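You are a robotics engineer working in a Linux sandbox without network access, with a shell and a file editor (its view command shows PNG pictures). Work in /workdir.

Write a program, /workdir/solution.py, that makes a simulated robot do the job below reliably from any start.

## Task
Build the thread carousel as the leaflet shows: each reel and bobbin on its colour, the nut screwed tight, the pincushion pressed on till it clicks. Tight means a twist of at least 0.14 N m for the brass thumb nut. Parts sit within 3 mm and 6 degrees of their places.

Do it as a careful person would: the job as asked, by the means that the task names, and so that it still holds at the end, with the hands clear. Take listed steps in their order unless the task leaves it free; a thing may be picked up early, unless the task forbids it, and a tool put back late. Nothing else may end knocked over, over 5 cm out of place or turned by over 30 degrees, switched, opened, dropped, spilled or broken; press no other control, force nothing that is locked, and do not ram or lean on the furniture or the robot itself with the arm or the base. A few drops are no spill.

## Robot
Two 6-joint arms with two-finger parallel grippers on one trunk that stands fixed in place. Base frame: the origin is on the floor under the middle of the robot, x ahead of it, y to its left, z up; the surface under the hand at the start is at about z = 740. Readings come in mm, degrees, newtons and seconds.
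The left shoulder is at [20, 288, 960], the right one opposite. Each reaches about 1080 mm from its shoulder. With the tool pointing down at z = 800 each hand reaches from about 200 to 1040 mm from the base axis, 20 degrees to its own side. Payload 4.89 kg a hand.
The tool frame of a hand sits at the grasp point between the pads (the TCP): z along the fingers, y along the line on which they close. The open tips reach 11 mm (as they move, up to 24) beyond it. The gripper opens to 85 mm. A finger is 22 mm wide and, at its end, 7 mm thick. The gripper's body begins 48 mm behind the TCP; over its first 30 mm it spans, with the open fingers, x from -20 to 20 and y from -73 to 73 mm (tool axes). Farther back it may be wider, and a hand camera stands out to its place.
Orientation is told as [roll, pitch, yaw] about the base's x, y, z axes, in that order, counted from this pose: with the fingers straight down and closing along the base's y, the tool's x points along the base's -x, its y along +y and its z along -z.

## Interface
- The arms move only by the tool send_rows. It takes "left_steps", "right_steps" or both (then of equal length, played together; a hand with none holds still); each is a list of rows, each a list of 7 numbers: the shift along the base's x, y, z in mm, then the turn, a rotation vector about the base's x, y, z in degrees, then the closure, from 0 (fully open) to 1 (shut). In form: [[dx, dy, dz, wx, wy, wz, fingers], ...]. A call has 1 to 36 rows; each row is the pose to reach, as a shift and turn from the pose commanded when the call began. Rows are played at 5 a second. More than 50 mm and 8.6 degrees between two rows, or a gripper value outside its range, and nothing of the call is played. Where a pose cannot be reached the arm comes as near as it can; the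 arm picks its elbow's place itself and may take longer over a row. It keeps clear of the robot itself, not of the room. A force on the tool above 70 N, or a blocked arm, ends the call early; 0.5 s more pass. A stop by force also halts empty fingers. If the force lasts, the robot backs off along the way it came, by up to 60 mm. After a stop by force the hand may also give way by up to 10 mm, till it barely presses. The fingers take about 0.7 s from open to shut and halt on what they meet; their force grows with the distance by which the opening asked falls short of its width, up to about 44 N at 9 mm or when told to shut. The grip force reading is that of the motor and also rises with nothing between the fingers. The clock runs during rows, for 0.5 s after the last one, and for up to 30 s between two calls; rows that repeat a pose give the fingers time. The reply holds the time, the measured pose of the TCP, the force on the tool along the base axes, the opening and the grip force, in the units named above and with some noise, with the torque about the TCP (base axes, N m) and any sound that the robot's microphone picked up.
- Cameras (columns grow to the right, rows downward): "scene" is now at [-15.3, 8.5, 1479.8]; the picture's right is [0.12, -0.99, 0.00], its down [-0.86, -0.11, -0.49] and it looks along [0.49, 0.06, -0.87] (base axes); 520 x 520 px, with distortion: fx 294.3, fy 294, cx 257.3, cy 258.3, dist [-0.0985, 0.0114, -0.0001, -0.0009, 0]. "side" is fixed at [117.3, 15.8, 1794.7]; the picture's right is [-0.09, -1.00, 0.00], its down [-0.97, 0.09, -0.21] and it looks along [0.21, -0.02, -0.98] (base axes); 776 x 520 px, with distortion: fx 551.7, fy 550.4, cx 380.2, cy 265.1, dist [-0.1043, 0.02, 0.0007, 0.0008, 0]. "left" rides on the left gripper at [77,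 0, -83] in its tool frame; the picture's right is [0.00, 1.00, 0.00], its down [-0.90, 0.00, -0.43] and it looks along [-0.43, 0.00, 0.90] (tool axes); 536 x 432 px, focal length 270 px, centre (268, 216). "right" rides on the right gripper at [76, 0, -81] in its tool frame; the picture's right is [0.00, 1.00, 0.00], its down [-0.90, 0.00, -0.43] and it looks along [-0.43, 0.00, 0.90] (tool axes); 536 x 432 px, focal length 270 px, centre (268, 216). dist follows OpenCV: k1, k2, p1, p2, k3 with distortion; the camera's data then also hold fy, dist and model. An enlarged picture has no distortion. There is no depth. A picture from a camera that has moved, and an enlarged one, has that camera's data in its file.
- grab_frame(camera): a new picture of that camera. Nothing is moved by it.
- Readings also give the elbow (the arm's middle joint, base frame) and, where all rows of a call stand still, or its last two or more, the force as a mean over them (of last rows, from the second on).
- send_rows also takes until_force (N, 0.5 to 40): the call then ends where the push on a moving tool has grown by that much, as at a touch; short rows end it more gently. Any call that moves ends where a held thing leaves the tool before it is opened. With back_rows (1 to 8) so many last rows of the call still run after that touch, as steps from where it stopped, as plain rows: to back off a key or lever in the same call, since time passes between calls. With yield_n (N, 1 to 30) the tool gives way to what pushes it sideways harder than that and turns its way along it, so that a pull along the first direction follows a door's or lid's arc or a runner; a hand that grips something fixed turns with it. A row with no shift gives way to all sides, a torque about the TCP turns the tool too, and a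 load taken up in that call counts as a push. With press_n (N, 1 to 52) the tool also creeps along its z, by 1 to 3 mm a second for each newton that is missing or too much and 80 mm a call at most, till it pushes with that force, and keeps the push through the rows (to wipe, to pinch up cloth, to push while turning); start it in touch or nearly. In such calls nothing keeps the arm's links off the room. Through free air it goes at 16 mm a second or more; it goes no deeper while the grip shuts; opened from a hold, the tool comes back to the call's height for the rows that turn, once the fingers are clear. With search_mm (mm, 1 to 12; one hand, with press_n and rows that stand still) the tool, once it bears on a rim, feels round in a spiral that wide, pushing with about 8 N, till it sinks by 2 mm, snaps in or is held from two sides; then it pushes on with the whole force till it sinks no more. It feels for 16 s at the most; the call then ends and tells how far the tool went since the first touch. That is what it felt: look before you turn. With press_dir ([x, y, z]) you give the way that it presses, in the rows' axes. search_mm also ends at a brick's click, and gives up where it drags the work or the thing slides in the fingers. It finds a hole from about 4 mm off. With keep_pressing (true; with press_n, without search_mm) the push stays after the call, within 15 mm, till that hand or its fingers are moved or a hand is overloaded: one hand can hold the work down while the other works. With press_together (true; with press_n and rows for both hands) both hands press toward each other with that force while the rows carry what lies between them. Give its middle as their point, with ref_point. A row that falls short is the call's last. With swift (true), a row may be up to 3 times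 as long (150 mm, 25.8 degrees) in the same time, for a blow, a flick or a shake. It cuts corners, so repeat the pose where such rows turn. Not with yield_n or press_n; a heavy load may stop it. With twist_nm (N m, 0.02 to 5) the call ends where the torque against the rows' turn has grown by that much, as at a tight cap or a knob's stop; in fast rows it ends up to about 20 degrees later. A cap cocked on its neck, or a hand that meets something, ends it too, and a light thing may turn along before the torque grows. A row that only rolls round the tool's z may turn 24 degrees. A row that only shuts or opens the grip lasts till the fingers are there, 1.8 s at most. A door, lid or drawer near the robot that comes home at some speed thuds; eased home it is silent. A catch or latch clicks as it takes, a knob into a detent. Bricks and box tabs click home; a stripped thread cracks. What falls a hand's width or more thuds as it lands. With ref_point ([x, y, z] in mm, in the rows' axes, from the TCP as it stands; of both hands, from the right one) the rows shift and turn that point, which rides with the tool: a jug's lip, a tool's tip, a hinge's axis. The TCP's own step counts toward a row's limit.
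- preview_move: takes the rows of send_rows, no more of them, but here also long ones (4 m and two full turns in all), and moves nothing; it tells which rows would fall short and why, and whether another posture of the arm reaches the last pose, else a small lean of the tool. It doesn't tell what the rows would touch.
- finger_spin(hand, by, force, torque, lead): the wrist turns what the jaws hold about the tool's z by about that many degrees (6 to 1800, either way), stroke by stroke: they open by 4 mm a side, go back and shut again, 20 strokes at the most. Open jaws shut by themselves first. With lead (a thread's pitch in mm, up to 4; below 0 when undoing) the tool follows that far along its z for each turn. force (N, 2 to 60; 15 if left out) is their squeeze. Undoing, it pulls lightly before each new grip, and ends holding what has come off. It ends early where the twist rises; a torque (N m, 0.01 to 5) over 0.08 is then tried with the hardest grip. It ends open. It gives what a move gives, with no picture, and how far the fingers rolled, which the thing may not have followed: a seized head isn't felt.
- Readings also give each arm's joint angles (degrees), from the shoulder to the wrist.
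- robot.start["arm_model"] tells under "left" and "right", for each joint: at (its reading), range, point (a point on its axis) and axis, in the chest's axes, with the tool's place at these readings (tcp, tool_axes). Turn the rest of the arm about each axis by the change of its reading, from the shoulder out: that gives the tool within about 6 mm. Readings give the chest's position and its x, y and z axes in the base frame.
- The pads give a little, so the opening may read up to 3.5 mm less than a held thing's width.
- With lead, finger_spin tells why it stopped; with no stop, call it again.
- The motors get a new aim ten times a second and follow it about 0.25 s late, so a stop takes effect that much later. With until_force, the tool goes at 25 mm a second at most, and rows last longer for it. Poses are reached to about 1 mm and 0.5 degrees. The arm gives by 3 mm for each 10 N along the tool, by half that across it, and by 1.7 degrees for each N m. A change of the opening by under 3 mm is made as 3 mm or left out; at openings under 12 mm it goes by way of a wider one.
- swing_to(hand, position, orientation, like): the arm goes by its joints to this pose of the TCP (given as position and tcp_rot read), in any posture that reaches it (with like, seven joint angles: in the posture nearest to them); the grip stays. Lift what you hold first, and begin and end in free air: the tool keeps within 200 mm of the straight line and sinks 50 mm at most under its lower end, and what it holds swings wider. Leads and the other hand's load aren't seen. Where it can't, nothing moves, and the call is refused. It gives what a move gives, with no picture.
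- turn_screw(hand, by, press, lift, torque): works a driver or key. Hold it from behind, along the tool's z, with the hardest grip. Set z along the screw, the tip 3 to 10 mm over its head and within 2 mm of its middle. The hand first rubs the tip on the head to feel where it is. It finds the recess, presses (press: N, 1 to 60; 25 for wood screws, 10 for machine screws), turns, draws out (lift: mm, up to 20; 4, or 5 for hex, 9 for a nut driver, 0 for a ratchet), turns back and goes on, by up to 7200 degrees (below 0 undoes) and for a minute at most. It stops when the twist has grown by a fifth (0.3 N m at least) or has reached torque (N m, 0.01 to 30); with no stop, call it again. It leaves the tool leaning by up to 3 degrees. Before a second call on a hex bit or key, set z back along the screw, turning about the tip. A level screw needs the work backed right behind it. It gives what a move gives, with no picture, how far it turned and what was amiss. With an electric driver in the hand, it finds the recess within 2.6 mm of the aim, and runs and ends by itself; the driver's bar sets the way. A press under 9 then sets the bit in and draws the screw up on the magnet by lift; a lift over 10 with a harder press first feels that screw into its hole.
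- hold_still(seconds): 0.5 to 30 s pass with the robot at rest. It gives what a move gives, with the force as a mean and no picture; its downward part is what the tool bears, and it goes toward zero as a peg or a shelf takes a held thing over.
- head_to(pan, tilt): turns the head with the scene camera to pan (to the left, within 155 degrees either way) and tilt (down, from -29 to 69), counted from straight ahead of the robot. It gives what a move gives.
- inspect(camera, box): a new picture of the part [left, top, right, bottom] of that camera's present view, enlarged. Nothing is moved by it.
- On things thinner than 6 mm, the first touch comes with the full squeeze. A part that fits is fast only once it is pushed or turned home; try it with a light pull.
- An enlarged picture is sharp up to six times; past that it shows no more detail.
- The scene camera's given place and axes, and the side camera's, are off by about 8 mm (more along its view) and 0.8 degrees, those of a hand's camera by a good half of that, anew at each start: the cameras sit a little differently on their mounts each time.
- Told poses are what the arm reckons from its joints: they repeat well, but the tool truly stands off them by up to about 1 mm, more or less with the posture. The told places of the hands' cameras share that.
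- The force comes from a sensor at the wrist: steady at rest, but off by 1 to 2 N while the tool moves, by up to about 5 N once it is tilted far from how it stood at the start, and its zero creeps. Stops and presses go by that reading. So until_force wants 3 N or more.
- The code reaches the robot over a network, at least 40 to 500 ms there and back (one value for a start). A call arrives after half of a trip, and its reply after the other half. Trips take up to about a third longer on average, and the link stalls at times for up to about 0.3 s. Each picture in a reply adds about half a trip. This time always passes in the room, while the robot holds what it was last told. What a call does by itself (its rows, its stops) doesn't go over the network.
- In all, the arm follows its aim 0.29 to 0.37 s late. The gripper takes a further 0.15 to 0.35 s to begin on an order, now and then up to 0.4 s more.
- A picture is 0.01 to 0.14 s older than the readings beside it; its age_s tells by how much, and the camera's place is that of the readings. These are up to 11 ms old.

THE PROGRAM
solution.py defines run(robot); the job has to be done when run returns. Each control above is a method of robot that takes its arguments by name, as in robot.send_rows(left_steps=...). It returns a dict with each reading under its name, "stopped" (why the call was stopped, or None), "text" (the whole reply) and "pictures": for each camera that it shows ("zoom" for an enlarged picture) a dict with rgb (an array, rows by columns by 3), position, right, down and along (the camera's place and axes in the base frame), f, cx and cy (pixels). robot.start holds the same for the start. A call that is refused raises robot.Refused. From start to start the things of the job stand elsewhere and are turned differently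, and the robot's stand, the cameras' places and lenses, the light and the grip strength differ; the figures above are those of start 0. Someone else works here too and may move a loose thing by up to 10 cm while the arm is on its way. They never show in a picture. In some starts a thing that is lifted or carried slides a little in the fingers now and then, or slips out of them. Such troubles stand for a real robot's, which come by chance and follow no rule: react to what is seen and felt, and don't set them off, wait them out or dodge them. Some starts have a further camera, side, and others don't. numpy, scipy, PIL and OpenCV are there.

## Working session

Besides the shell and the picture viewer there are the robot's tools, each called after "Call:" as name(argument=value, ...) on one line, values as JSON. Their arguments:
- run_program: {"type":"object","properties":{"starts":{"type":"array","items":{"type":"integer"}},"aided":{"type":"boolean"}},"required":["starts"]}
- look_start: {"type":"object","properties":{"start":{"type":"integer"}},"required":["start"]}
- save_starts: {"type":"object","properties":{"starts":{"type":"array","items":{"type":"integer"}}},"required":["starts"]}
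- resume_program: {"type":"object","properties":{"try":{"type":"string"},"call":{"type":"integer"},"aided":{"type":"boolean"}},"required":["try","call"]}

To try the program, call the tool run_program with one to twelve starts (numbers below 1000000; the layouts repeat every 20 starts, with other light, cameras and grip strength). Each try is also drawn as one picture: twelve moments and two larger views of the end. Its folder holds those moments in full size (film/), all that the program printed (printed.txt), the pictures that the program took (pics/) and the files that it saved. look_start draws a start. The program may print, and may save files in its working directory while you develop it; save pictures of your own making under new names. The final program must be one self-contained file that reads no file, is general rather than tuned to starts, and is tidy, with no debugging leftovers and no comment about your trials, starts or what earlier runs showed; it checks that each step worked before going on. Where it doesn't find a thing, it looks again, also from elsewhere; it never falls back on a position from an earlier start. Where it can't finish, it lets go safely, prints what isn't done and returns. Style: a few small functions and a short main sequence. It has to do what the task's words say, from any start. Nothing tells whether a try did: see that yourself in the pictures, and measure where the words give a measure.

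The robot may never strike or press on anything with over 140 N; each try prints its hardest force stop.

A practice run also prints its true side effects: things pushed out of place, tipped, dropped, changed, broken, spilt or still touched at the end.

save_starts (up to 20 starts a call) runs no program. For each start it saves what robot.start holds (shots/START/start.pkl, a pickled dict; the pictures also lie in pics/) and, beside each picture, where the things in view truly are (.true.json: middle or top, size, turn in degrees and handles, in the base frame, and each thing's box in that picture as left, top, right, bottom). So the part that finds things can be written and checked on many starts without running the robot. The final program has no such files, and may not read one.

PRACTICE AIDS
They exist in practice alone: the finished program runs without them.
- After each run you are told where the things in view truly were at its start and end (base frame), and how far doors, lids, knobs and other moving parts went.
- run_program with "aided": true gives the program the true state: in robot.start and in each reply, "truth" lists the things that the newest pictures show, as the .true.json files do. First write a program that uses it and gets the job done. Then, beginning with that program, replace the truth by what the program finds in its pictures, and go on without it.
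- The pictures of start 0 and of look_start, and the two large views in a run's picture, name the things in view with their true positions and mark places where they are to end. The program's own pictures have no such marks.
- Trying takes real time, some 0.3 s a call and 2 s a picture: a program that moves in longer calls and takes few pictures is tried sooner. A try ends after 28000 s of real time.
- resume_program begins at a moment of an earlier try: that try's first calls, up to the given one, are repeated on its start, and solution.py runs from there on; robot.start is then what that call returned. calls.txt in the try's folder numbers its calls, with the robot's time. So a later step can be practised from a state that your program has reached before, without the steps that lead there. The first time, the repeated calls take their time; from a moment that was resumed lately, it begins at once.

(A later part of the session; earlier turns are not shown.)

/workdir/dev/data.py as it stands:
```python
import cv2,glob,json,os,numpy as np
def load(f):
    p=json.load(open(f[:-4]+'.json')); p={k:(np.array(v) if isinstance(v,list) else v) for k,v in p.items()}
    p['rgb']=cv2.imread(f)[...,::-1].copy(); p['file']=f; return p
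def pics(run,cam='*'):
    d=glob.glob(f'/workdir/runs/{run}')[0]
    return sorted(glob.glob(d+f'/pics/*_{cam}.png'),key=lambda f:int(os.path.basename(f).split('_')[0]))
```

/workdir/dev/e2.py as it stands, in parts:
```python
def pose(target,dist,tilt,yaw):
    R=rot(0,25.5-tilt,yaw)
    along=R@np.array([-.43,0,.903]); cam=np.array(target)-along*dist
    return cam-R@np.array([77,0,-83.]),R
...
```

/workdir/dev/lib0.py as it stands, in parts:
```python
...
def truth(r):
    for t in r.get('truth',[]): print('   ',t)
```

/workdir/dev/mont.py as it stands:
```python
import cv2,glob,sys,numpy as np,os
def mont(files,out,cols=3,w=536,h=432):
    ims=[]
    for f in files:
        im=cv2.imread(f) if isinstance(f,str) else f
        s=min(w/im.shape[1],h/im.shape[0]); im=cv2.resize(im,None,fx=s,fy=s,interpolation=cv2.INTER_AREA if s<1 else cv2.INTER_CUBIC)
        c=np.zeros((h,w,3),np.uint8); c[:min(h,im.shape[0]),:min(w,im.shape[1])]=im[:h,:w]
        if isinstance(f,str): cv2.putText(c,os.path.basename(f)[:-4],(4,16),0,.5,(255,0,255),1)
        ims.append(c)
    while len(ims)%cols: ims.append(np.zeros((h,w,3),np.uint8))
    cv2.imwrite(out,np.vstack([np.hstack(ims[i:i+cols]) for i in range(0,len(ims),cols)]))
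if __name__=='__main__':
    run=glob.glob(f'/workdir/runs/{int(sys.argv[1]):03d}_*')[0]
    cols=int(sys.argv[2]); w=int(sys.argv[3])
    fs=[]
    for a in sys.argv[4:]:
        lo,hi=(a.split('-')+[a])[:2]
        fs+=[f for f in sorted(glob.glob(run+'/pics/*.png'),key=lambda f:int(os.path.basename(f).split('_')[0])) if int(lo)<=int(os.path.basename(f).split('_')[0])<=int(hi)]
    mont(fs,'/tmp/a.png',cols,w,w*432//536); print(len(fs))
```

```bash
cd /workdir; cut -c1-420 runs/005_start0/log.txt; python3 dev/mont.py 5 4 480 1-200
```

```text
0.2 7.3 [400.0, -200.2, 950.1] [-0.1, 0.1, 0.1] F [0.1, -0.5, -0.4] w 68.3 0.1 None []
0.4 9.6 [400.0, -200.2, 950.1] [-0.1, 0.1, 0.1] F [-0.3, -0.5, 0.0] w 51.2 0.1 None []
0.5 11.8 [400.0, -200.2, 950.1] [-0.1, 0.1, 0.1] F [-0.5, -0.8, -0.4] w 42.3 0.0 None []
0.6 14.1 [400.0, -200.2, 950.1] [-0.1, 0.1, 0.1] F [0.0, -0.6, 0.1] w 34.0 0.1 None []
0.7 16.4 [400.0, -200.2, 950.1] [-0.1, 0.1, 0.1] F [0.1, -0.6, -0.3] w 25.2 0.1 None []
0.8 18.7 [400.0, -200.2, 950.1] [-0.1, 0.1, 0.1] F [-0.2, -0.3, -0.2] w 17.2 0.1 None []
0.9 20.8 [400.0, -200.2, 950.1] [-0.1, 0.1, 0.1] F [0.0, -0.2, -0.5] w 8.3 0.1 None []
1 23.1 [400.0, -200.2, 950.1] [-0.1, 0.1, 0.1] F [-0.3, -0.4, -0.3] w 0.0 35.4 None []
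0.6 25.6 [400.0, -200.2, 950.1] [-0.1, 0.1, 0.1] F [-0.2, -0.5, -0.2] w 34.0 0.2 None []
0.3 26.8 [400.0, -200.2, 950.1] [-0.1, 0.1, 0.1] F [0.0, -0.2, -0.2] w 34.0 0.1 None []
0.3 28.1 [400.6, -199.4, 950.1] [-0.1, 0.1, 0.1] F [-0.3, -0.7, -0.3] w 34.0 0.1 None []
-0.5 29.4 [399.7, -200.3, 950.1] [-0.1, 0.1, 0.1] F [0.4, -0.2, -0.5] w 34.0 0.1 None []
1 30.6 [401.0, -199.0, 951.5] [-0.1, 0.1, 0.1] F [0.5, -1.1, 0.0] w 34.0 0.0 None []
-0.2 31.9 [400.9, -199.1, 951.5] [-0.1, 0.1, 0.1] F [0.2, -1.1, 0.0] w 34.0 0.0 None []
 34.0 [279.7, -199.8, 799.1] [-0.1, 0.0, 0.1] F [0.3, -0.6, -0.2] w 0.0 35.1 None []
floor 39.5 [280.6, -200.1, 768.5] [-0.1, 0.0, 0.1] F [0.6, 0.2, 0.7] w 0.0 33.8 stopped in row 24 (right hand): the force on the tool changed by as much as was asked; the commanded pose now lies on the row's line, as far along as the tool got []
 40.7 [279.4, -200.5, 800.3] [-0.1, 0.0, 0.1] F [0.0, 0.6, 0.1] w 0.0 35.5 None []
 44.2 [340.2, -43.5, 799.6] [0.5, 0.0, 89.8] F [-0.7, -0.4, -0.5] w 0.0 35.5 None []
rim 48.6 [340.0, -44.4, 776.5] [0.5, 0.0, 89.8] F [0.7, -0.7, 1.3] w 0.0 35.2 stopped in row 18 (right hand): the force on the tool changed by as much as was asked; the commanded pose now lies on the row's line, as far along as the tool got []
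 50.3 [340.0, -44.1, 860.3] [0.2, -0.1, 89.8] F [-0.8, -0.3, -1.2] w 42.3 0.1 None []
 52.6 [409.3, -98.3, 829.4] [0.2, 0.1, 44.8] F [-0.5, 0.5, -0.3] w 42.3 0.1 None []
 55.8 [408.8, -98.9, 787.1] [0.2, 0.2, 44.9] F [0.3, -0.1, 0.0] w 42.3 0.1 None []
grip 57.4 [408.8, -98.9, 787.2] [0.2, 0.1, 44.9] F [0.3, -0.3, 0.3] w 29.2 33.9 None []
 59.5 [409.2, -99.3, 870.0] [0.2, 0.2, 44.9] F [0.2, -0.6, -0.2] w 29.2 34.8 None []
 64.3 [472.1, 100.4, 964.6] [0.0, -0.4, -0.1] F [-0.3, -0.1, -0.2] w 29.2 35.0 None []
down 76.2 [409.6, -99.0, 787.1] [0.0, -0.4, -0.1] F [0.2, -0.3, 0.9] w 29.2 34.1 stopped in row 11 (right hand): the force on the tool changed by as much as was asked; the commanded pose now lies on the row's line, as far along as the tool got []
 77.7 [409.6, -99.0, 787.1] [0.0, -0.4, -0.1] F [-0.1, -0.3, 0.8] w 41.1 0.0 None []
 86.6 [389.9, -267.5, 771.9] [-0.1, 0.3, 90.1] F [0.2, 0.1, 0.4] w 59.2 0.0 None []
grip 89.0 [389.8, -267.5, 772.3] [-0.1, 0.3, 90.1] F [0.0, 0.1, 0.7] w 44.4 41.8 None []
down 111.5 [390.3, -268.1, 772.2] [0.0, 0.2, 90.2] F [0.0, 0.4, 1.1] w 44.4 41.6 stopped in row 7 (right hand): the force on the tool changed by as much as was asked; the commanded pose now lies on the row's line, as far along as the tool got []
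right hand would fall short: row 1 (row 1: joint 3 at its end (1 is at the shoulder); short by 148.0 mm and 0.0 degrees; no clear posture reaches the last pose from here)
{'stopped': None, 'text': 'every row is in reach', 'every row is in reach': '', 'truth': [{'name': 'carousel foot', 'centre': [396.0, 100.0, 826.0], 'size': [144.0, 144.0, 173.0], 'yaw': -10.0, 'tilt': 0, 'foot_top_z': [740.0, 913.0]}, {'name': 'white bearing ring', 'centre': [264.0, 225.0, 750.0], 'size': [30.0, 30.0, 10.0], 'yaw': 79.0, 'tilt': 0, 'foot_top_z': [745.0, 755.0]}, {'name': 'large turntable', 'centre':
10
```

View /tmp/a.png

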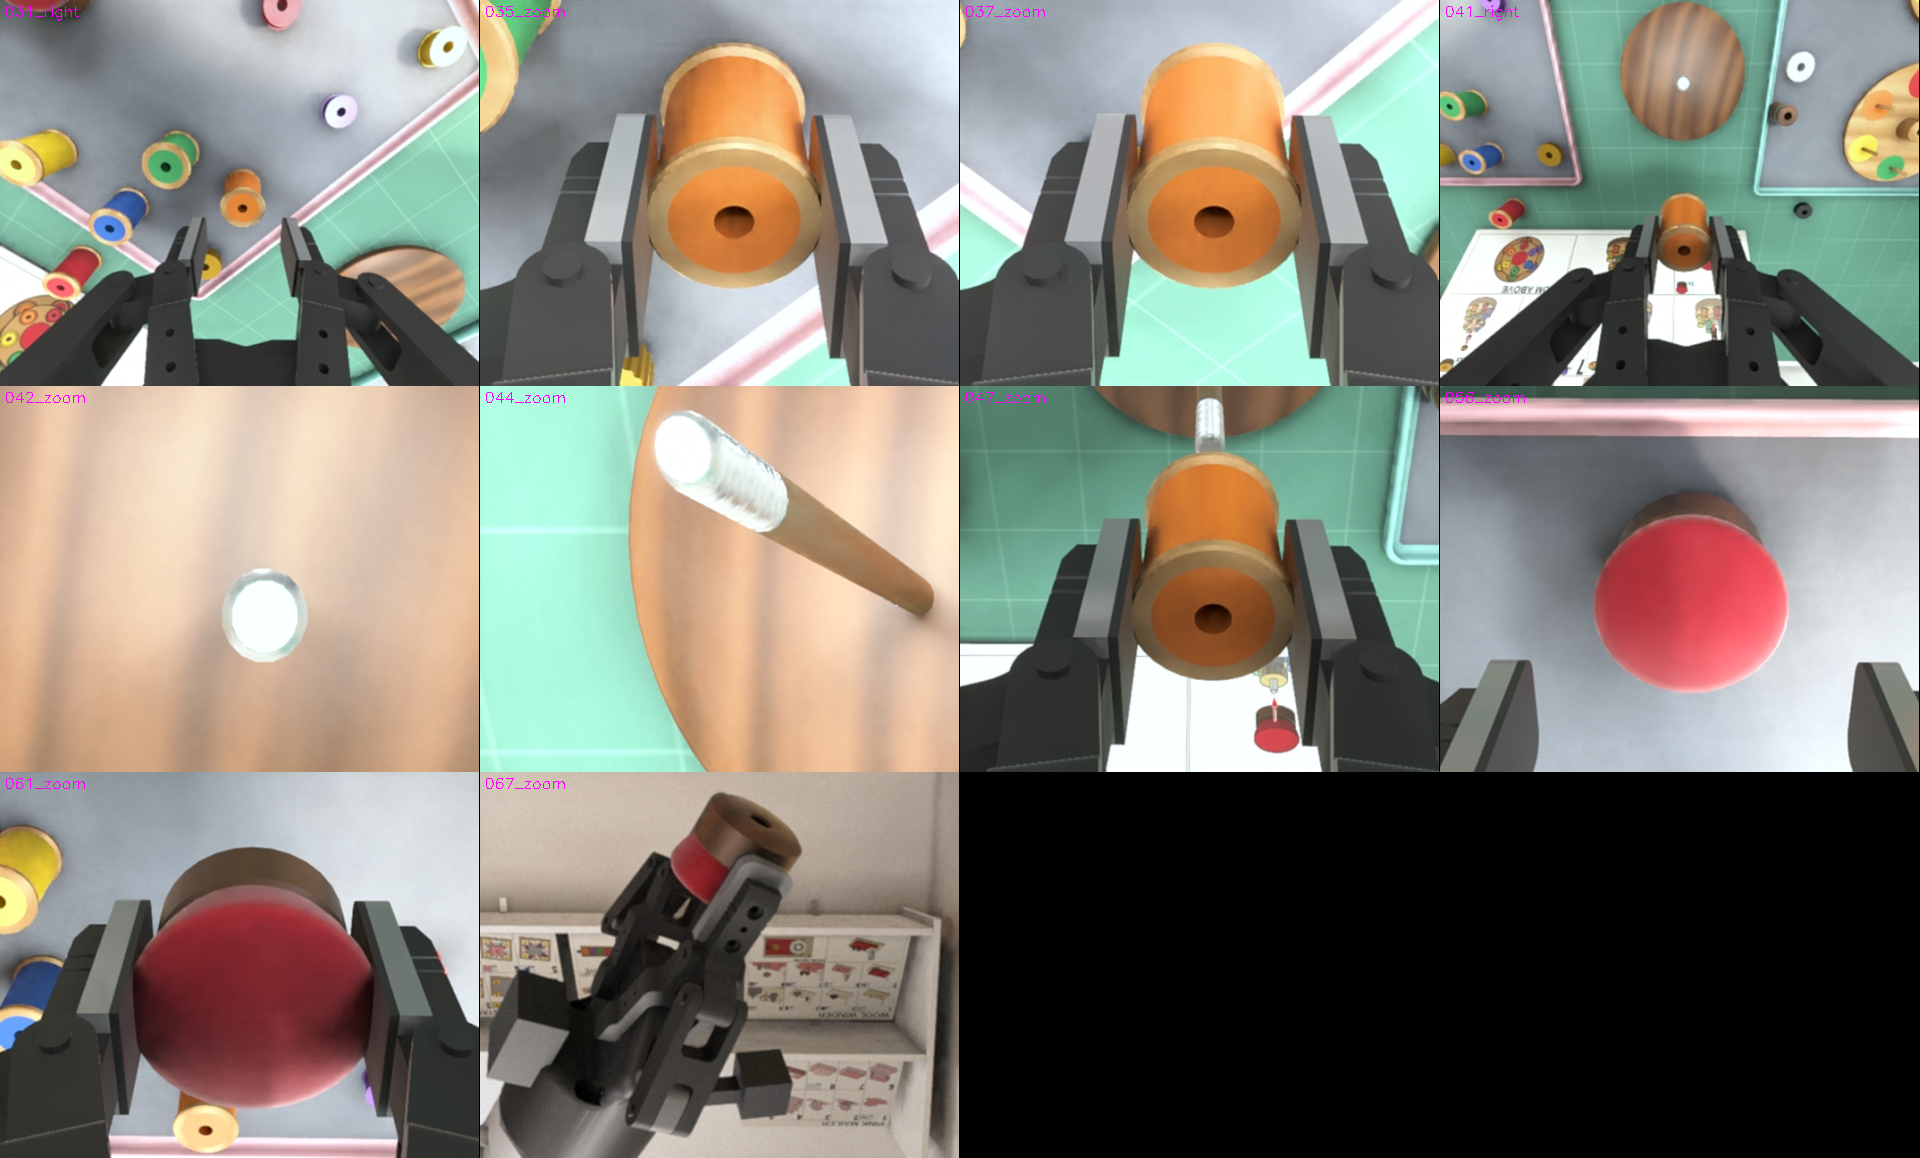

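```bash
cd /workdir/dev; cat > p1_vision.py <<'E'
"""Builds the thread carousel in the leaflet's order, guided by the hand cameras and the wrist force.

Lengths are in mm, angles in degrees. A pose is (TCP position, yaw, tilt); a positive tilt raises
the camera's side of the hand. A part's place is the middle of its top face.
"""
from collections import namedtuple
from dataclasses import dataclass

import cv2
import numpy as np
from scipy.ndimage import gaussian_filter1d, maximum_filter
from scipy.optimize import least_squares, linear_sum_assignment
from scipy.spatial.transform import Rotation
import pickle, time  # dbg
np.set_printoptions(precision=2, suppress=True, linewidth=200)  # dbg
LOG = [None, 0.]  # dbg
def log(*a):  # dbg
    LOG[0] = LOG[0] or open('log.txt', 'w')  # dbg
    print(f'{LOG[1]:6.1f}', *[round(float(x), 2) if isinstance(x, (float, np.floating)) else x for x in a], file=LOG[0], flush=True)  # dbg

UP = np.array([0., 0., 1.])
TABLE = 740.        # height of the mat
TRAY_FLOOR = 5.     # height of a tray's floor over the mat
TIP = TABLE + 173   # height of the spindle's tip
TRAVEL = TIP + 57   # TCP height at which anything held clears the spindle

# circles: radii of the edges on the top face; base: radius of the bottom edge;
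# depth: how far the fingertips go below the top face. A turntable is known by its hub.
Kind = namedtuple('Kind', 'radius height circles base depth')
KINDS = {
    'ring': Kind(15, 10, (15, 4.45), 15, 8),
    'spacer': Kind(11, 40, (11, 4.45), 11, 12),
    'collar': Kind(12, 12, (12, 4.45), 12, 9.5),
    'nut': Kind(15, 14, (14.7, 4.1), 14.7, 10),
    'reel': Kind(14.7, 38, (14.7, 10.8, 3.2), 14.7, 17),
    'bobbin': Kind(10.2, 12, (10.2, 2.92), 10.2, 9.8),
    'pincushion': Kind(22.3, 30, (22.3,), 20, 18),
    'large turntable': Kind(12, 28, (12, 4.3), None, 17.5),
    'small turntable': Kind(10.3, 26, (10.3, 4.3), None, 14),
    'large patch': Kind(17.3, 8, (17.3,), None, 0),
    'small patch': Kind(13, 6, (13,), None, 0),
}
Disc = namedtuple('Disc', 'radius patch pitch peg')     # pitch: radius of the pegs' circle
DISCS = {'large turntable': Disc(71.5, 'large patch', 52, 28),
         'small turntable': Disc(54, 'small patch', 39.3, 11)}
HUES = {'red': 356, 'orange': 26, 'yellow': 52, 'green': 138, 'blue': 216, 'purple': 272}
COLOURS = list(HUES)    # as they follow each other on a turntable, anticlockwise


class Trouble(Exception):
    """A step didn't work out and is worth another try."""


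@dataclass(eq=False)
class Part:
    kind: str
    top: np.ndarray
    tint: complex = 0
    colour: str = None
    yaw: float = 0.     # a turntable's: the direction of its red peg


# ---------------------------------------------------------------- geometry

def spin(vector):
    return Rotation.from_rotvec(vector, degrees=True).as_matrix()


def axes(yaw, tilt=0., roll=0.):
    """The tool's axes as columns."""
    return Rotation.from_euler('xyz', [roll, tilt, yaw], degrees=True).as_matrix() * [-1, 1, -1]


def heading(angle):
    a = np.radians(angle)
    return np.stack([np.cos(a), np.sin(a), 0 * a], -1)


def bearing(vector):
    return np.degrees(np.arctan2(vector[1], vector[0]))


def wrap(angle):
    return (angle + 180) % 360 - 180


def apart(a, b):
    return np.linalg.norm((a - b)[..., :2], axis=-1)


def at_height(point, z):
    return np.array([point[0], point[1], z], float)


def grid(centre, half, res):
    t = np.arange(-round(half / res), round(half / res) + 1) * res
    x, y = np.meshgrid(t, t, indexing='ij')
    return np.stack([x, y, 0 * x], -1) + centre


def vertex(a, b, c):
    """Offset of the peak of a parabola through three samples."""
    return np.clip((a - c) / (2 * (a + c - 2 * b) - 1e-9), -1, 1)


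# ---------------------------------------------------------------- pictures

class View:
    """A picture and its camera; fix is the camera's offset (shift, turn) from its told pose."""

    def __init__(self, picture, fix=np.zeros(6)):
        self.rgb = np.asarray(picture['rgb'], np.float32)
        self.f = picture['f']
        self.centre = np.array([picture['cx'], picture['cy']]) - .5
        self.dist = picture.get('dist', (0, 0))
        told = np.array([picture[k] for k in ('right', 'down', 'along')]).T
        self.told = np.array(picture['position']), Rotation.from_matrix(told).as_matrix()
        self.mend(fix)

    def mend(self, fix):
        self.eye = self.told[0] + self.told[1] @ fix[:3]
        self.axes = self.told[1] @ spin(fix[3:])

    def project(self, points):
        q = (points - self.eye) @ self.axes
        q = q[..., :2] / np.maximum(q[..., 2:], 1e-3)
        r2 = np.minimum((q * q).sum(-1, keepdims=True), 2)
        return q * (1 + r2 * (self.dist[0] + r2 * self.dist[1])) * self.f + self.centre

    def sample(self, points, image=None):
        uv = self.project(points).astype(np.float32)
        return cv2.remap(self.rgb if image is None else image, uv[..., 0], uv[..., 1],
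                         cv2.INTER_LINEAR, borderMode=cv2.BORDER_REPLICATE)

    def ray(self, pixel):
        d = self.axes @ np.append((pixel - self.centre) / self.f, 1)
        return d / np.linalg.norm(d)

    def point(self, pixel, z):
        d = self.ray(pixel)
        return self.eye + d * (z - self.eye[2]) / d[2]

    def grain(self, point):
        """The size of a pixel at a point."""
        return np.linalg.norm(point - self.eye) / self.f

    def plan(self, centre, half, res):
        """The picture redrawn on the level plane through centre, and that plane's points."""
        points = grid(centre, half, res)
        blur = .4 * res / self.grain(centre)
        return self.sample(points, cv2.GaussianBlur(self.rgb, (0, 0), blur)), points


def edge_field(image, floor=2.):
    """Edge directions as doubled angles (cos, sin), of length 1 on the crest of a clear edge."""
    image = cv2.GaussianBlur(16 * np.sqrt(image + 8), (0, 0), .6)
    gx, gy = cv2.Sobel(image, -1, 0, 1) / 8, cv2.Sobel(image, -1, 1, 0) / 8
    norm = cv2.dilate((gx * gx + gy * gy).sum(-1), np.ones((3, 3))) + floor ** 2
    return (gx * gx - gy * gy).sum(-1) / norm, (2 * gx * gy).sum(-1) / norm


def match(field, points, normals):
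    """How well an outline (points in pixels, with normals) fits an edge field at each place."""
    n = int(np.abs(points).max()) + 3
    cell, angle = np.floor(points + n).astype(int), 2 * np.arctan2(normals[:, 1], normals[:, 0])
    score = 0
    for layer, wave in zip(field, (np.cos(angle), np.sin(angle))):
        kernel = np.zeros((2 * n + 1, 2 * n + 1), np.float32)
        for corner in ((0, 0), (0, 1), (1, 0), (1, 1)):
            share = np.prod(1 - np.abs(points + n - cell - corner), 1)
            np.add.at(kernel, tuple((cell + corner).T), share * wave / len(points))
        score = score + cv2.filter2D(layer, -1, kernel, borderType=cv2.BORDER_CONSTANT)
    return score


def match_circles(field, radii):
    normals = heading(np.arange(0, 360, 3.))[:, :2]
    return match(field, np.vstack([r * normals for r in radii]), np.vstack([normals] * len(radii)))


def peaks(score, points, least, spacing):
    """The local maxima of a score map as (score, point), the best first."""
    res = points[1, 0, 0] - points[0, 0, 0]
    best = (score == maximum_filter(score, int(spacing / res))) & (score > least)
    found = [(score[i, j], points[i, j] + res * np.array(
        [vertex(*score[i - 1:i + 2, j]), vertex(*score[i, j - 1:j + 2]), 0]))
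        for i, j in np.argwhere(best[1:-1, 1:-1]) + 1]
    return sorted(found, key=lambda peak: -peak[0])


def tint(rgb):
    """Colours as complex numbers: the angle is the hue, the length the saturation."""
    r, g, b = np.moveaxis(rgb, -1, 0)
    return (r - (g + b) / 2 + .866j * (g - b)) / (rgb.max(-1) + 8)


def hue_gap(shade, hue):
    return abs(wrap(np.angle(shade, deg=True) - hue))


def triangulate(sights):
    """The point nearest to the rays of (view, pixel) pairs."""
    across = [np.eye(3) - np.outer(ray, ray) for ray in (view.ray(pixel) for view, pixel in sights)]
    return np.linalg.solve(sum(across), sum(a @ view.eye for a, (view, _) in zip(across, sights)))


# ---------------------------------------------------------------- finding things

def find_foot(view):
    """The middle of the foot in a picture of the whole table: a brown disc ringed by green mat."""
    image, points = view.plan(np.array([600, 0, TABLE + 16]), 520, 4)
    brown = np.clip((image[..., 0] - image[..., 1]) / (image[..., :2].sum(-1) + 8), -.08, .08) / .08
    r = np.linalg.norm(grid(0, 92, 4), axis=-1)
    inside, around = (r < 66) / (r < 66).sum(), (abs(r - 86) < 6) / (abs(r - 86) < 6).sum()
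    found = peaks(cv2.filter2D(brown, -1, inside - around), points, 1.2, 80)
    return found[0][1] if found else None


def sightings(view, centre):
    """Everything round in a picture that may be a part's top: (kind, score, pixel)."""
    image, points = view.plan(at_height(centre, TABLE + 15), 290, 1)
    field, found = edge_field(image), []
    for kind, size in KINDS.items():
        scale = (view.eye[2] - TABLE - 15) / (view.eye[2] - TABLE - 3 - size.height)
        score = match_circles(field, scale * np.array(size.circles))
        found += [(kind, s, view.project(p)) for s, p in peaks(score, points, .36, 14)]
    return found


def tracks(views, seen, tolerance, least):
    """Groups the sightings of one thing in several views: (kind, summed score, sights)."""
    found = []
    for kind, size in KINDS.items():
        rest = sorted(((score, view, pixel, view.point(pixel, TABLE + 3 + size.height))
                       for view, sights in zip(views, seen) for k, score, pixel in sights
                       if k == kind and score > least), key=lambda s: -s[0])
        while rest:
            near = apart(np.array([s[3] for s in rest]), rest[0][3]) < tolerance
            best = {s[1]: s for s, close in zip(rest[::-1], near[::-1]) if close}.values()
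            found.append((kind, sum(s[0] for s in best), [s[1:3] for s in best]))
            rest = [s for s, close in zip(rest, near) if not close]
    return found


def pad_edges(views, tcp, tool):
    """Where the far edge and the tip of each open pad show: (pixel, point, normal) in tool axes."""
    grey = np.mean([np.sqrt(view.rgb.mean(-1) + 8) for view in views], 0) ** 2
    t, found = np.arange(-8, 8.1, .2), []
    for y in (-42.6, 42.6):
        for mid, out, along in np.array([[[-11, y, -7], [-1, 0, 0], [0, 0, 11]],
                                         [[0, y, 11], [0, 0, 1], [4, 0, 0]]]):
            strip = mid + t[:, None, None] * out + np.linspace(-1, 1, 21)[:, None] * along
            rise = gaussian_filter1d(views[0].sample(strip @ tool.T + tcp, grey).mean(1), 2, order=1)
            i = np.argmax(rise[1:-1]) + 1
            edge = mid + (t[i] + .2 * vertex(*rise[i - 1:i + 2])) * out
            found.append((views[0].project(tool @ edge + tcp), mid, out))
    return found


def calibrate(views, seen, tcp, tool):
    """The camera's offset that makes the views agree with each other and with the open fingers."""
    things = [sights for _, _, sights in tracks(views, seen, 18, .52) if len(sights) > 2]
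    if len(things) < 4:
        raise Trouble('too few parts in view to check the camera by')

    def misfit(fix, pads):
        for view in views:
            view.mend(fix)
        errors = [fix / [5, 5, 5, .5, .5, .5]]
        for sights in things:
            point = triangulate(sights)
            errors += [np.arcsinh(2 * (view.project(point) - pixel)) / 1.5 for view, pixel in sights]
        for pixel, mid, out in pads:
            eye, ray = tool.T @ (views[0].eye - tcp), tool.T @ views[0].ray(pixel)
            errors.append([(eye + ray * (mid[1] - eye[1]) / ray[1] - mid) @ out / .25])
        return np.concatenate(errors)

    fix, pads = np.zeros(6), []
    for _ in range(3):
        fix = least_squares(misfit, fix, loss='soft_l1', args=(pads,)).x
        e = misfit(fix, pads)  # dbg
        pads = pad_edges(views, tcp, tool)
    log('calib', fix, len(things), np.median(abs(e)), e[-4:] * .25)  # dbg
    return fix


def wheel(views, kind, top):
    """The direction of a turntable's red patch, and how well its six colours show there."""
    disc, yaws = DISCS[kind], np.arange(0, 360, .5)
    patch = KINDS[disc.patch]
    middles = (top - (KINDS[kind].height - patch.height) * UP
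               + disc.pitch * heading(yaws[:, None] + 60 * np.arange(6)))
    hues = np.exp(-1j * np.radians(list(HUES.values())))[:, None]
    score = 0
    for view in views:
        for share, weight in ((.55, .5), (.88, .5), (1.12, -1)):
            points = middles[:, :, None] + share * patch.radius * heading(np.arange(0, 360, 15.))
            shade = tint(view.sample(points.reshape(len(yaws), -1, 3))).reshape(len(yaws), 6, -1)
            score = score + weight * (shade * hues).real.mean((1, 2)) / len(views)
    return yaws[np.argmax(score)], score.max()


def top_colour(views, kind, top):
    """The tint and the brightness of a part, taken where the light doesn't wash it out."""
    size, pixels = KINDS[kind], []
    for view in views:
        side = heading(bearing(view.eye - top) + np.linspace(-40, 40, 12))
        pixels.append(view.sample(top + np.array([.62 * size.radius * heading(np.arange(0, 360, 30.)),
                                                  size.radius * side - .3 * size.height * UP])))
    pixels = np.reshape(pixels, (-1, 3))
    shades = tint(pixels)
    weights = (abs(shades) ** 2 + 1e-3) * np.where(pixels.max(1) > 250, .2, 1)
    return np.average(shades, weights=weights), np.median(pixels.max(1))


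def looks_like(kind, shade, light):
    if kind == 'ring':
        return abs(shade) < .28 and light > 110
    if kind == 'collar':
        return abs(shade) < .28 and light < 135
    hue, spread = {'spacer': (20, 22), 'nut': (45, 17), 'pincushion': (356, 18)}.get(kind, (0, 180))
    return abs(shade) > .2 and hue_gap(shade, hue) <= spread


def find_parts(views, seen):
    """The upright parts that several views agree on, the surest first."""
    candidates = []
    for kind, score, sights in tracks(views, seen, 7, 0):
        if len(sights) < 2 or 'patch' in kind:
            continue
        part, showing = Part(kind, triangulate(sights)), [view for view, _ in sights]
        if abs(part.top[2] - KINDS[kind].height - TABLE - TRAY_FLOOR / 2) > 6.5:
            continue
        if kind in DISCS:
            part.yaw, fit = wheel(showing, kind, part.top)
            part.note = (score, fit)  # dbg
            if fit > .12:
                candidates.append((10 + fit, part))
        else:
            part.tint, light = top_colour(showing, kind, part.top)
            part.note = (score, len(sights), light)  # dbg
            if looks_like(kind, part.tint, light) and score / len(sights) > .46:
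                candidates.append((score, part))
    parts = []
    for _, part in sorted(candidates, key=lambda c: -c[0]):
        if all(apart(part.top, other.top) > spread(part) + spread(other) - 4 for other in parts):
            parts.append(part)
    return parts


def spread(part):
    return DISCS[part.kind].radius if part.kind in DISCS else KINDS[part.kind].radius


def name_colours(parts, colours):
    """Deals the colours out to the parts, each at most once."""
    gaps = np.array([[hue_gap(part.tint, HUES[c]) for c in colours] for part in parts])
    for i, j in zip(*linear_sum_assignment(np.minimum(gaps, 40).reshape(len(parts), len(colours)) ** 2)):
        parts[i].colour = colours[j] if gaps[i, j] < 24 else None

E
cat > t5.py <<'E'
from data import *; from p1_vision import *; import sys
import p1_vision
LOG[0]=sys.stdout
for i in range(20):
    s=pickle.load(open(f'../shots/{i}/start.pkl','rb'))
    t=[t for t in json.load(open(f'../shots/{i}/pics/000_side.true.json'))['things'] if 'foot' in t['name']][0]
    f=find_foot(View(s['pictures']['scene'])); print(i,None if f is None else (f-t['centre'])[:2].round(),end='; ')
print()
for n0 in (0,5,10,17):
  r=f'004_start{n0}'; s0=pickle.load(open(f'../shots/{n0}/start.pkl','rb'))
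  T=pickle.load(open(f'../runs/{r}/truth.pkl','rb'))
  th=list({(t['name'],tuple(t['centre'])):t for x in T for t in x}.values())
  F=np.array([t for t in th if 'foot' in t['name']][0]['centre'])
  for side,dy in (('left',275),('right',-275)):
    t0=time.time()
    V=[View(load(f)) for f in pics(r,side)[1:]]; c=np.array([F[0],F[1]+dy,755])
    v0=View(s0['pictures'][side]); Rs=axes(*s0[side+'_tcp_rot'][::-1]); ps=np.array(s0[side+'_position'])
    R=V[0].axes@v0.axes.T@Rs; p=V[0].eye-R@Rs.T@(v0.eye-ps)
    seen=[sightings(v,c) for v in V]
    fix=calibrate(V,seen,p,R); pickle.dump(fix,open(f'/tmp/fix_{r}_{side}.pkl','wb'))
    P=find_parts(V,seen)
    for k in('reel','bobbin'): name_colours([q for q in P if q.kind==k],COLOURS)
    for q in sorted(P,key=lambda q:q.kind):
        t=min(th,key=lambda t:apart(q.top,np.array(t['centre']))); d=apart(q.top,np.array(t['centre']))
        if n0 in(17,) or (d>5 and side=='left') or (d<5 and (q.kind not in t['name'] or (q.colour or '') not in t['name'])): print('  ',q.kind,q.colour,q.top,int(np.angle(q.tint,deg=1)),round(abs(q.tint),2),q.yaw,np.array(q.note),t['name'] if d<5 else '')
    print(r,side,len(P),round(time.time()-t0,1),[(q.colour,int(np.angle(q.tint,deg=1))) for q in sorted(P,key=lambda q:q.colour or '') if q.colour])
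E
python3 t5.py
```

```text
0 [ 9. -6.]; 1 [-17.  -8.]; 2 [-25.  -3.]; 3 [-3.  8.]; 4 [-14.  -0.]; 5 [25.  5.]; 6 [-11.  15.]; 7 [12. 23.]; 8 [ 3. 13.]; 9 [7. 6.]; 10 [30. -4.]; 11 [-2.  4.]; 12 [1. 1.]; 13 [-24.   9.]; 14 [-17.   9.]; 15 [-6.  0.]; 16 [4. 4.]; 17 [1. 1.]; 18 [-6.  0.]; 19 [-16.  15.]; 
   0.0 calib [-2.83 -0.96 -4.13  0.83  0.13 -0.32] 19 0.17 [-0.17  0.1   0.02 -0.11]
004_start0 left 6 3.7 []
   0.0 calib [  0.38   1.65 -12.33  -0.18  -0.82  -0.2 ] 20 0.14 [-0.    0.01  0.08 -0.02]
004_start0 right 14 3.5 [('blue', -143), ('blue', -138), ('green', 127), ('green', 133), ('orange', 28), ('orange', 25), ('purple', -91), ('purple', -87), ('red', -3), ('red', 0), ('yellow', 50), ('yellow', 52)]
   0.0 calib [ -2.66  -2.36 -12.45   0.13   0.57  -0.34] 19 0.11 [-0.07  0.1   0.08 -0.09]
004_start5 left 6 4.0 []
   0.0 calib [ 1.11  7.35 10.36 -0.05  0.03  0.05] 23 0.15 [-0.11  0.03 -0.   -0.1 ]
004_start5 right 14 4.0 [('blue', -143), ('blue', -139), ('green', 124), ('green', 121), ('orange', 24), ('orange', 24), ('purple', -71), ('purple', -73), ('red', 1), ('red', 0), ('yellow', 47), ('yellow', 47)]
   0.0 calib [ 5.18  1.29 -1.64  0.22  0.33 -0.02] 24 0.11 [-0.08  0.05  0.01 -0.04]
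   nut None [593.57 318.49 754.48] 34 0.22 0.0 [  2.06   3.   209.24] white bearing ring
004_start10 left 6 4.8 []
   0.0 calib [-1.24 -2.06  6.12  0.53 -0.43  0.09] 12 0.19 [ 0.   -0.06 -0.04  0.02]
004_start10 right 14 3.6 [('blue', -140), ('blue', -144), ('green', 121), ('orange', 26), ('orange', 23), ('purple', -68), ('red', 2), ('red', 0), ('yellow', 44), ('yellow', 51)]
   0.0 calib [ 5.09  6.87  3.   -0.2  -0.3  -0.04] 24 0.06 [-0.03 -0.   -0.01 -0.  ]
   collar None [488.35 223.65 756.85] 29 0.18 0.0 [ 2.46  4.   51.91] black collar
   large turntable None [500.44 326.29 773.31] 0 0 179.5 [1.9  0.36] large turntable
   ring None [329.62 220.12 755.35] 38 0.18 0.0 [  2.79   4.   186.64] white bearing ring
   ring None [628.56 172.02 750.17] 48 0.17 0.0 [  2.06   3.   188.09] white bearing ring
   small turntable None [350.06 337.6  771.17] 0 0 5.0 [2.4 0.3] small turntable
   spacer None [532.16 223.59 784.82] 23 0.43 0.0 [  2.42   4.   102.33] long brown spacer
004_start17 left 6 4.5 []
   0.0 calib [ 2.47 -4.13  0.86 -0.88 -0.45  0.19] 13 0.1 [ 0.08 -0.1  -0.03  0.04]
   bobbin blue [ 307.13 -239.91  757.08] -141 0.46 0.0 [  2.81   4.   225.66] 
   bobbin red [ 378.94 -282.6   757.05] 0 0.64 0.0 [  2.77   4.   236.28] red plastic bobbin
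   bobbin yellow [ 454.71 -392.22  752.3 ] 48 0.75 0.0 [  2.63   4.   237.95] yellow plastic bobbin
   bobbin green [ 426.94 -216.55  757.16] 124 0.45 0.0 [  2.62   4.   229.62] green plastic bobbin
   bobbin orange [ 316.17 -342.73  757.02] 23 0.65 0.0 [  2.51   4.   234.48] orange plastic bobbin
   bobbin purple [ 324.77 -137.7   756.76] -69 0.43 0.0 [  2.14   3.   203.93] 
   nut None [ 331.42 -398.13  754.44] 52 0.64 0.0 [  2.88   4.   158.78] 
   pincushion None [ 441.02 -317.02  774.49] 4 0.54 0.0 [  2.62   4.   203.58] 
   reel purple [ 472.92 -268.43  783.35] -68 0.35 0.0 [  2.68   4.   207.36] 
   reel green [ 469.82 -213.49  783.34] 120 0.41 0.0 [  2.65   4.   232.04] green cotton reel
   reel blue [ 620.29 -273.59  778.62] -144 0.43 0.0 [  2.46   4.   220.76] blue cotton reel
   reel yellow [ 518.02 -323.56  783.39] 50 0.58 0.0 [  2.1    4.   254.98] yellow cotton reel
   reel orange [ 472.66 -136.5   783.62] 26 0.61 0.0 [  2.04   4.   253.37] orange cotton reel
   reel red [ 619.21 -135.76  778.49] 2 0.66 0.0 [  1.69   3.   213.22] red cotton reel
004_start17 right 14 3.1 [('blue', -141), ('blue', -144), ('green', 120), ('green', 124), ('orange', 23), ('orange', 26), ('purple', -68), ('purple', -69), ('red', 0), ('red', 2), ('yellow', 48), ('yellow', 50)]
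```

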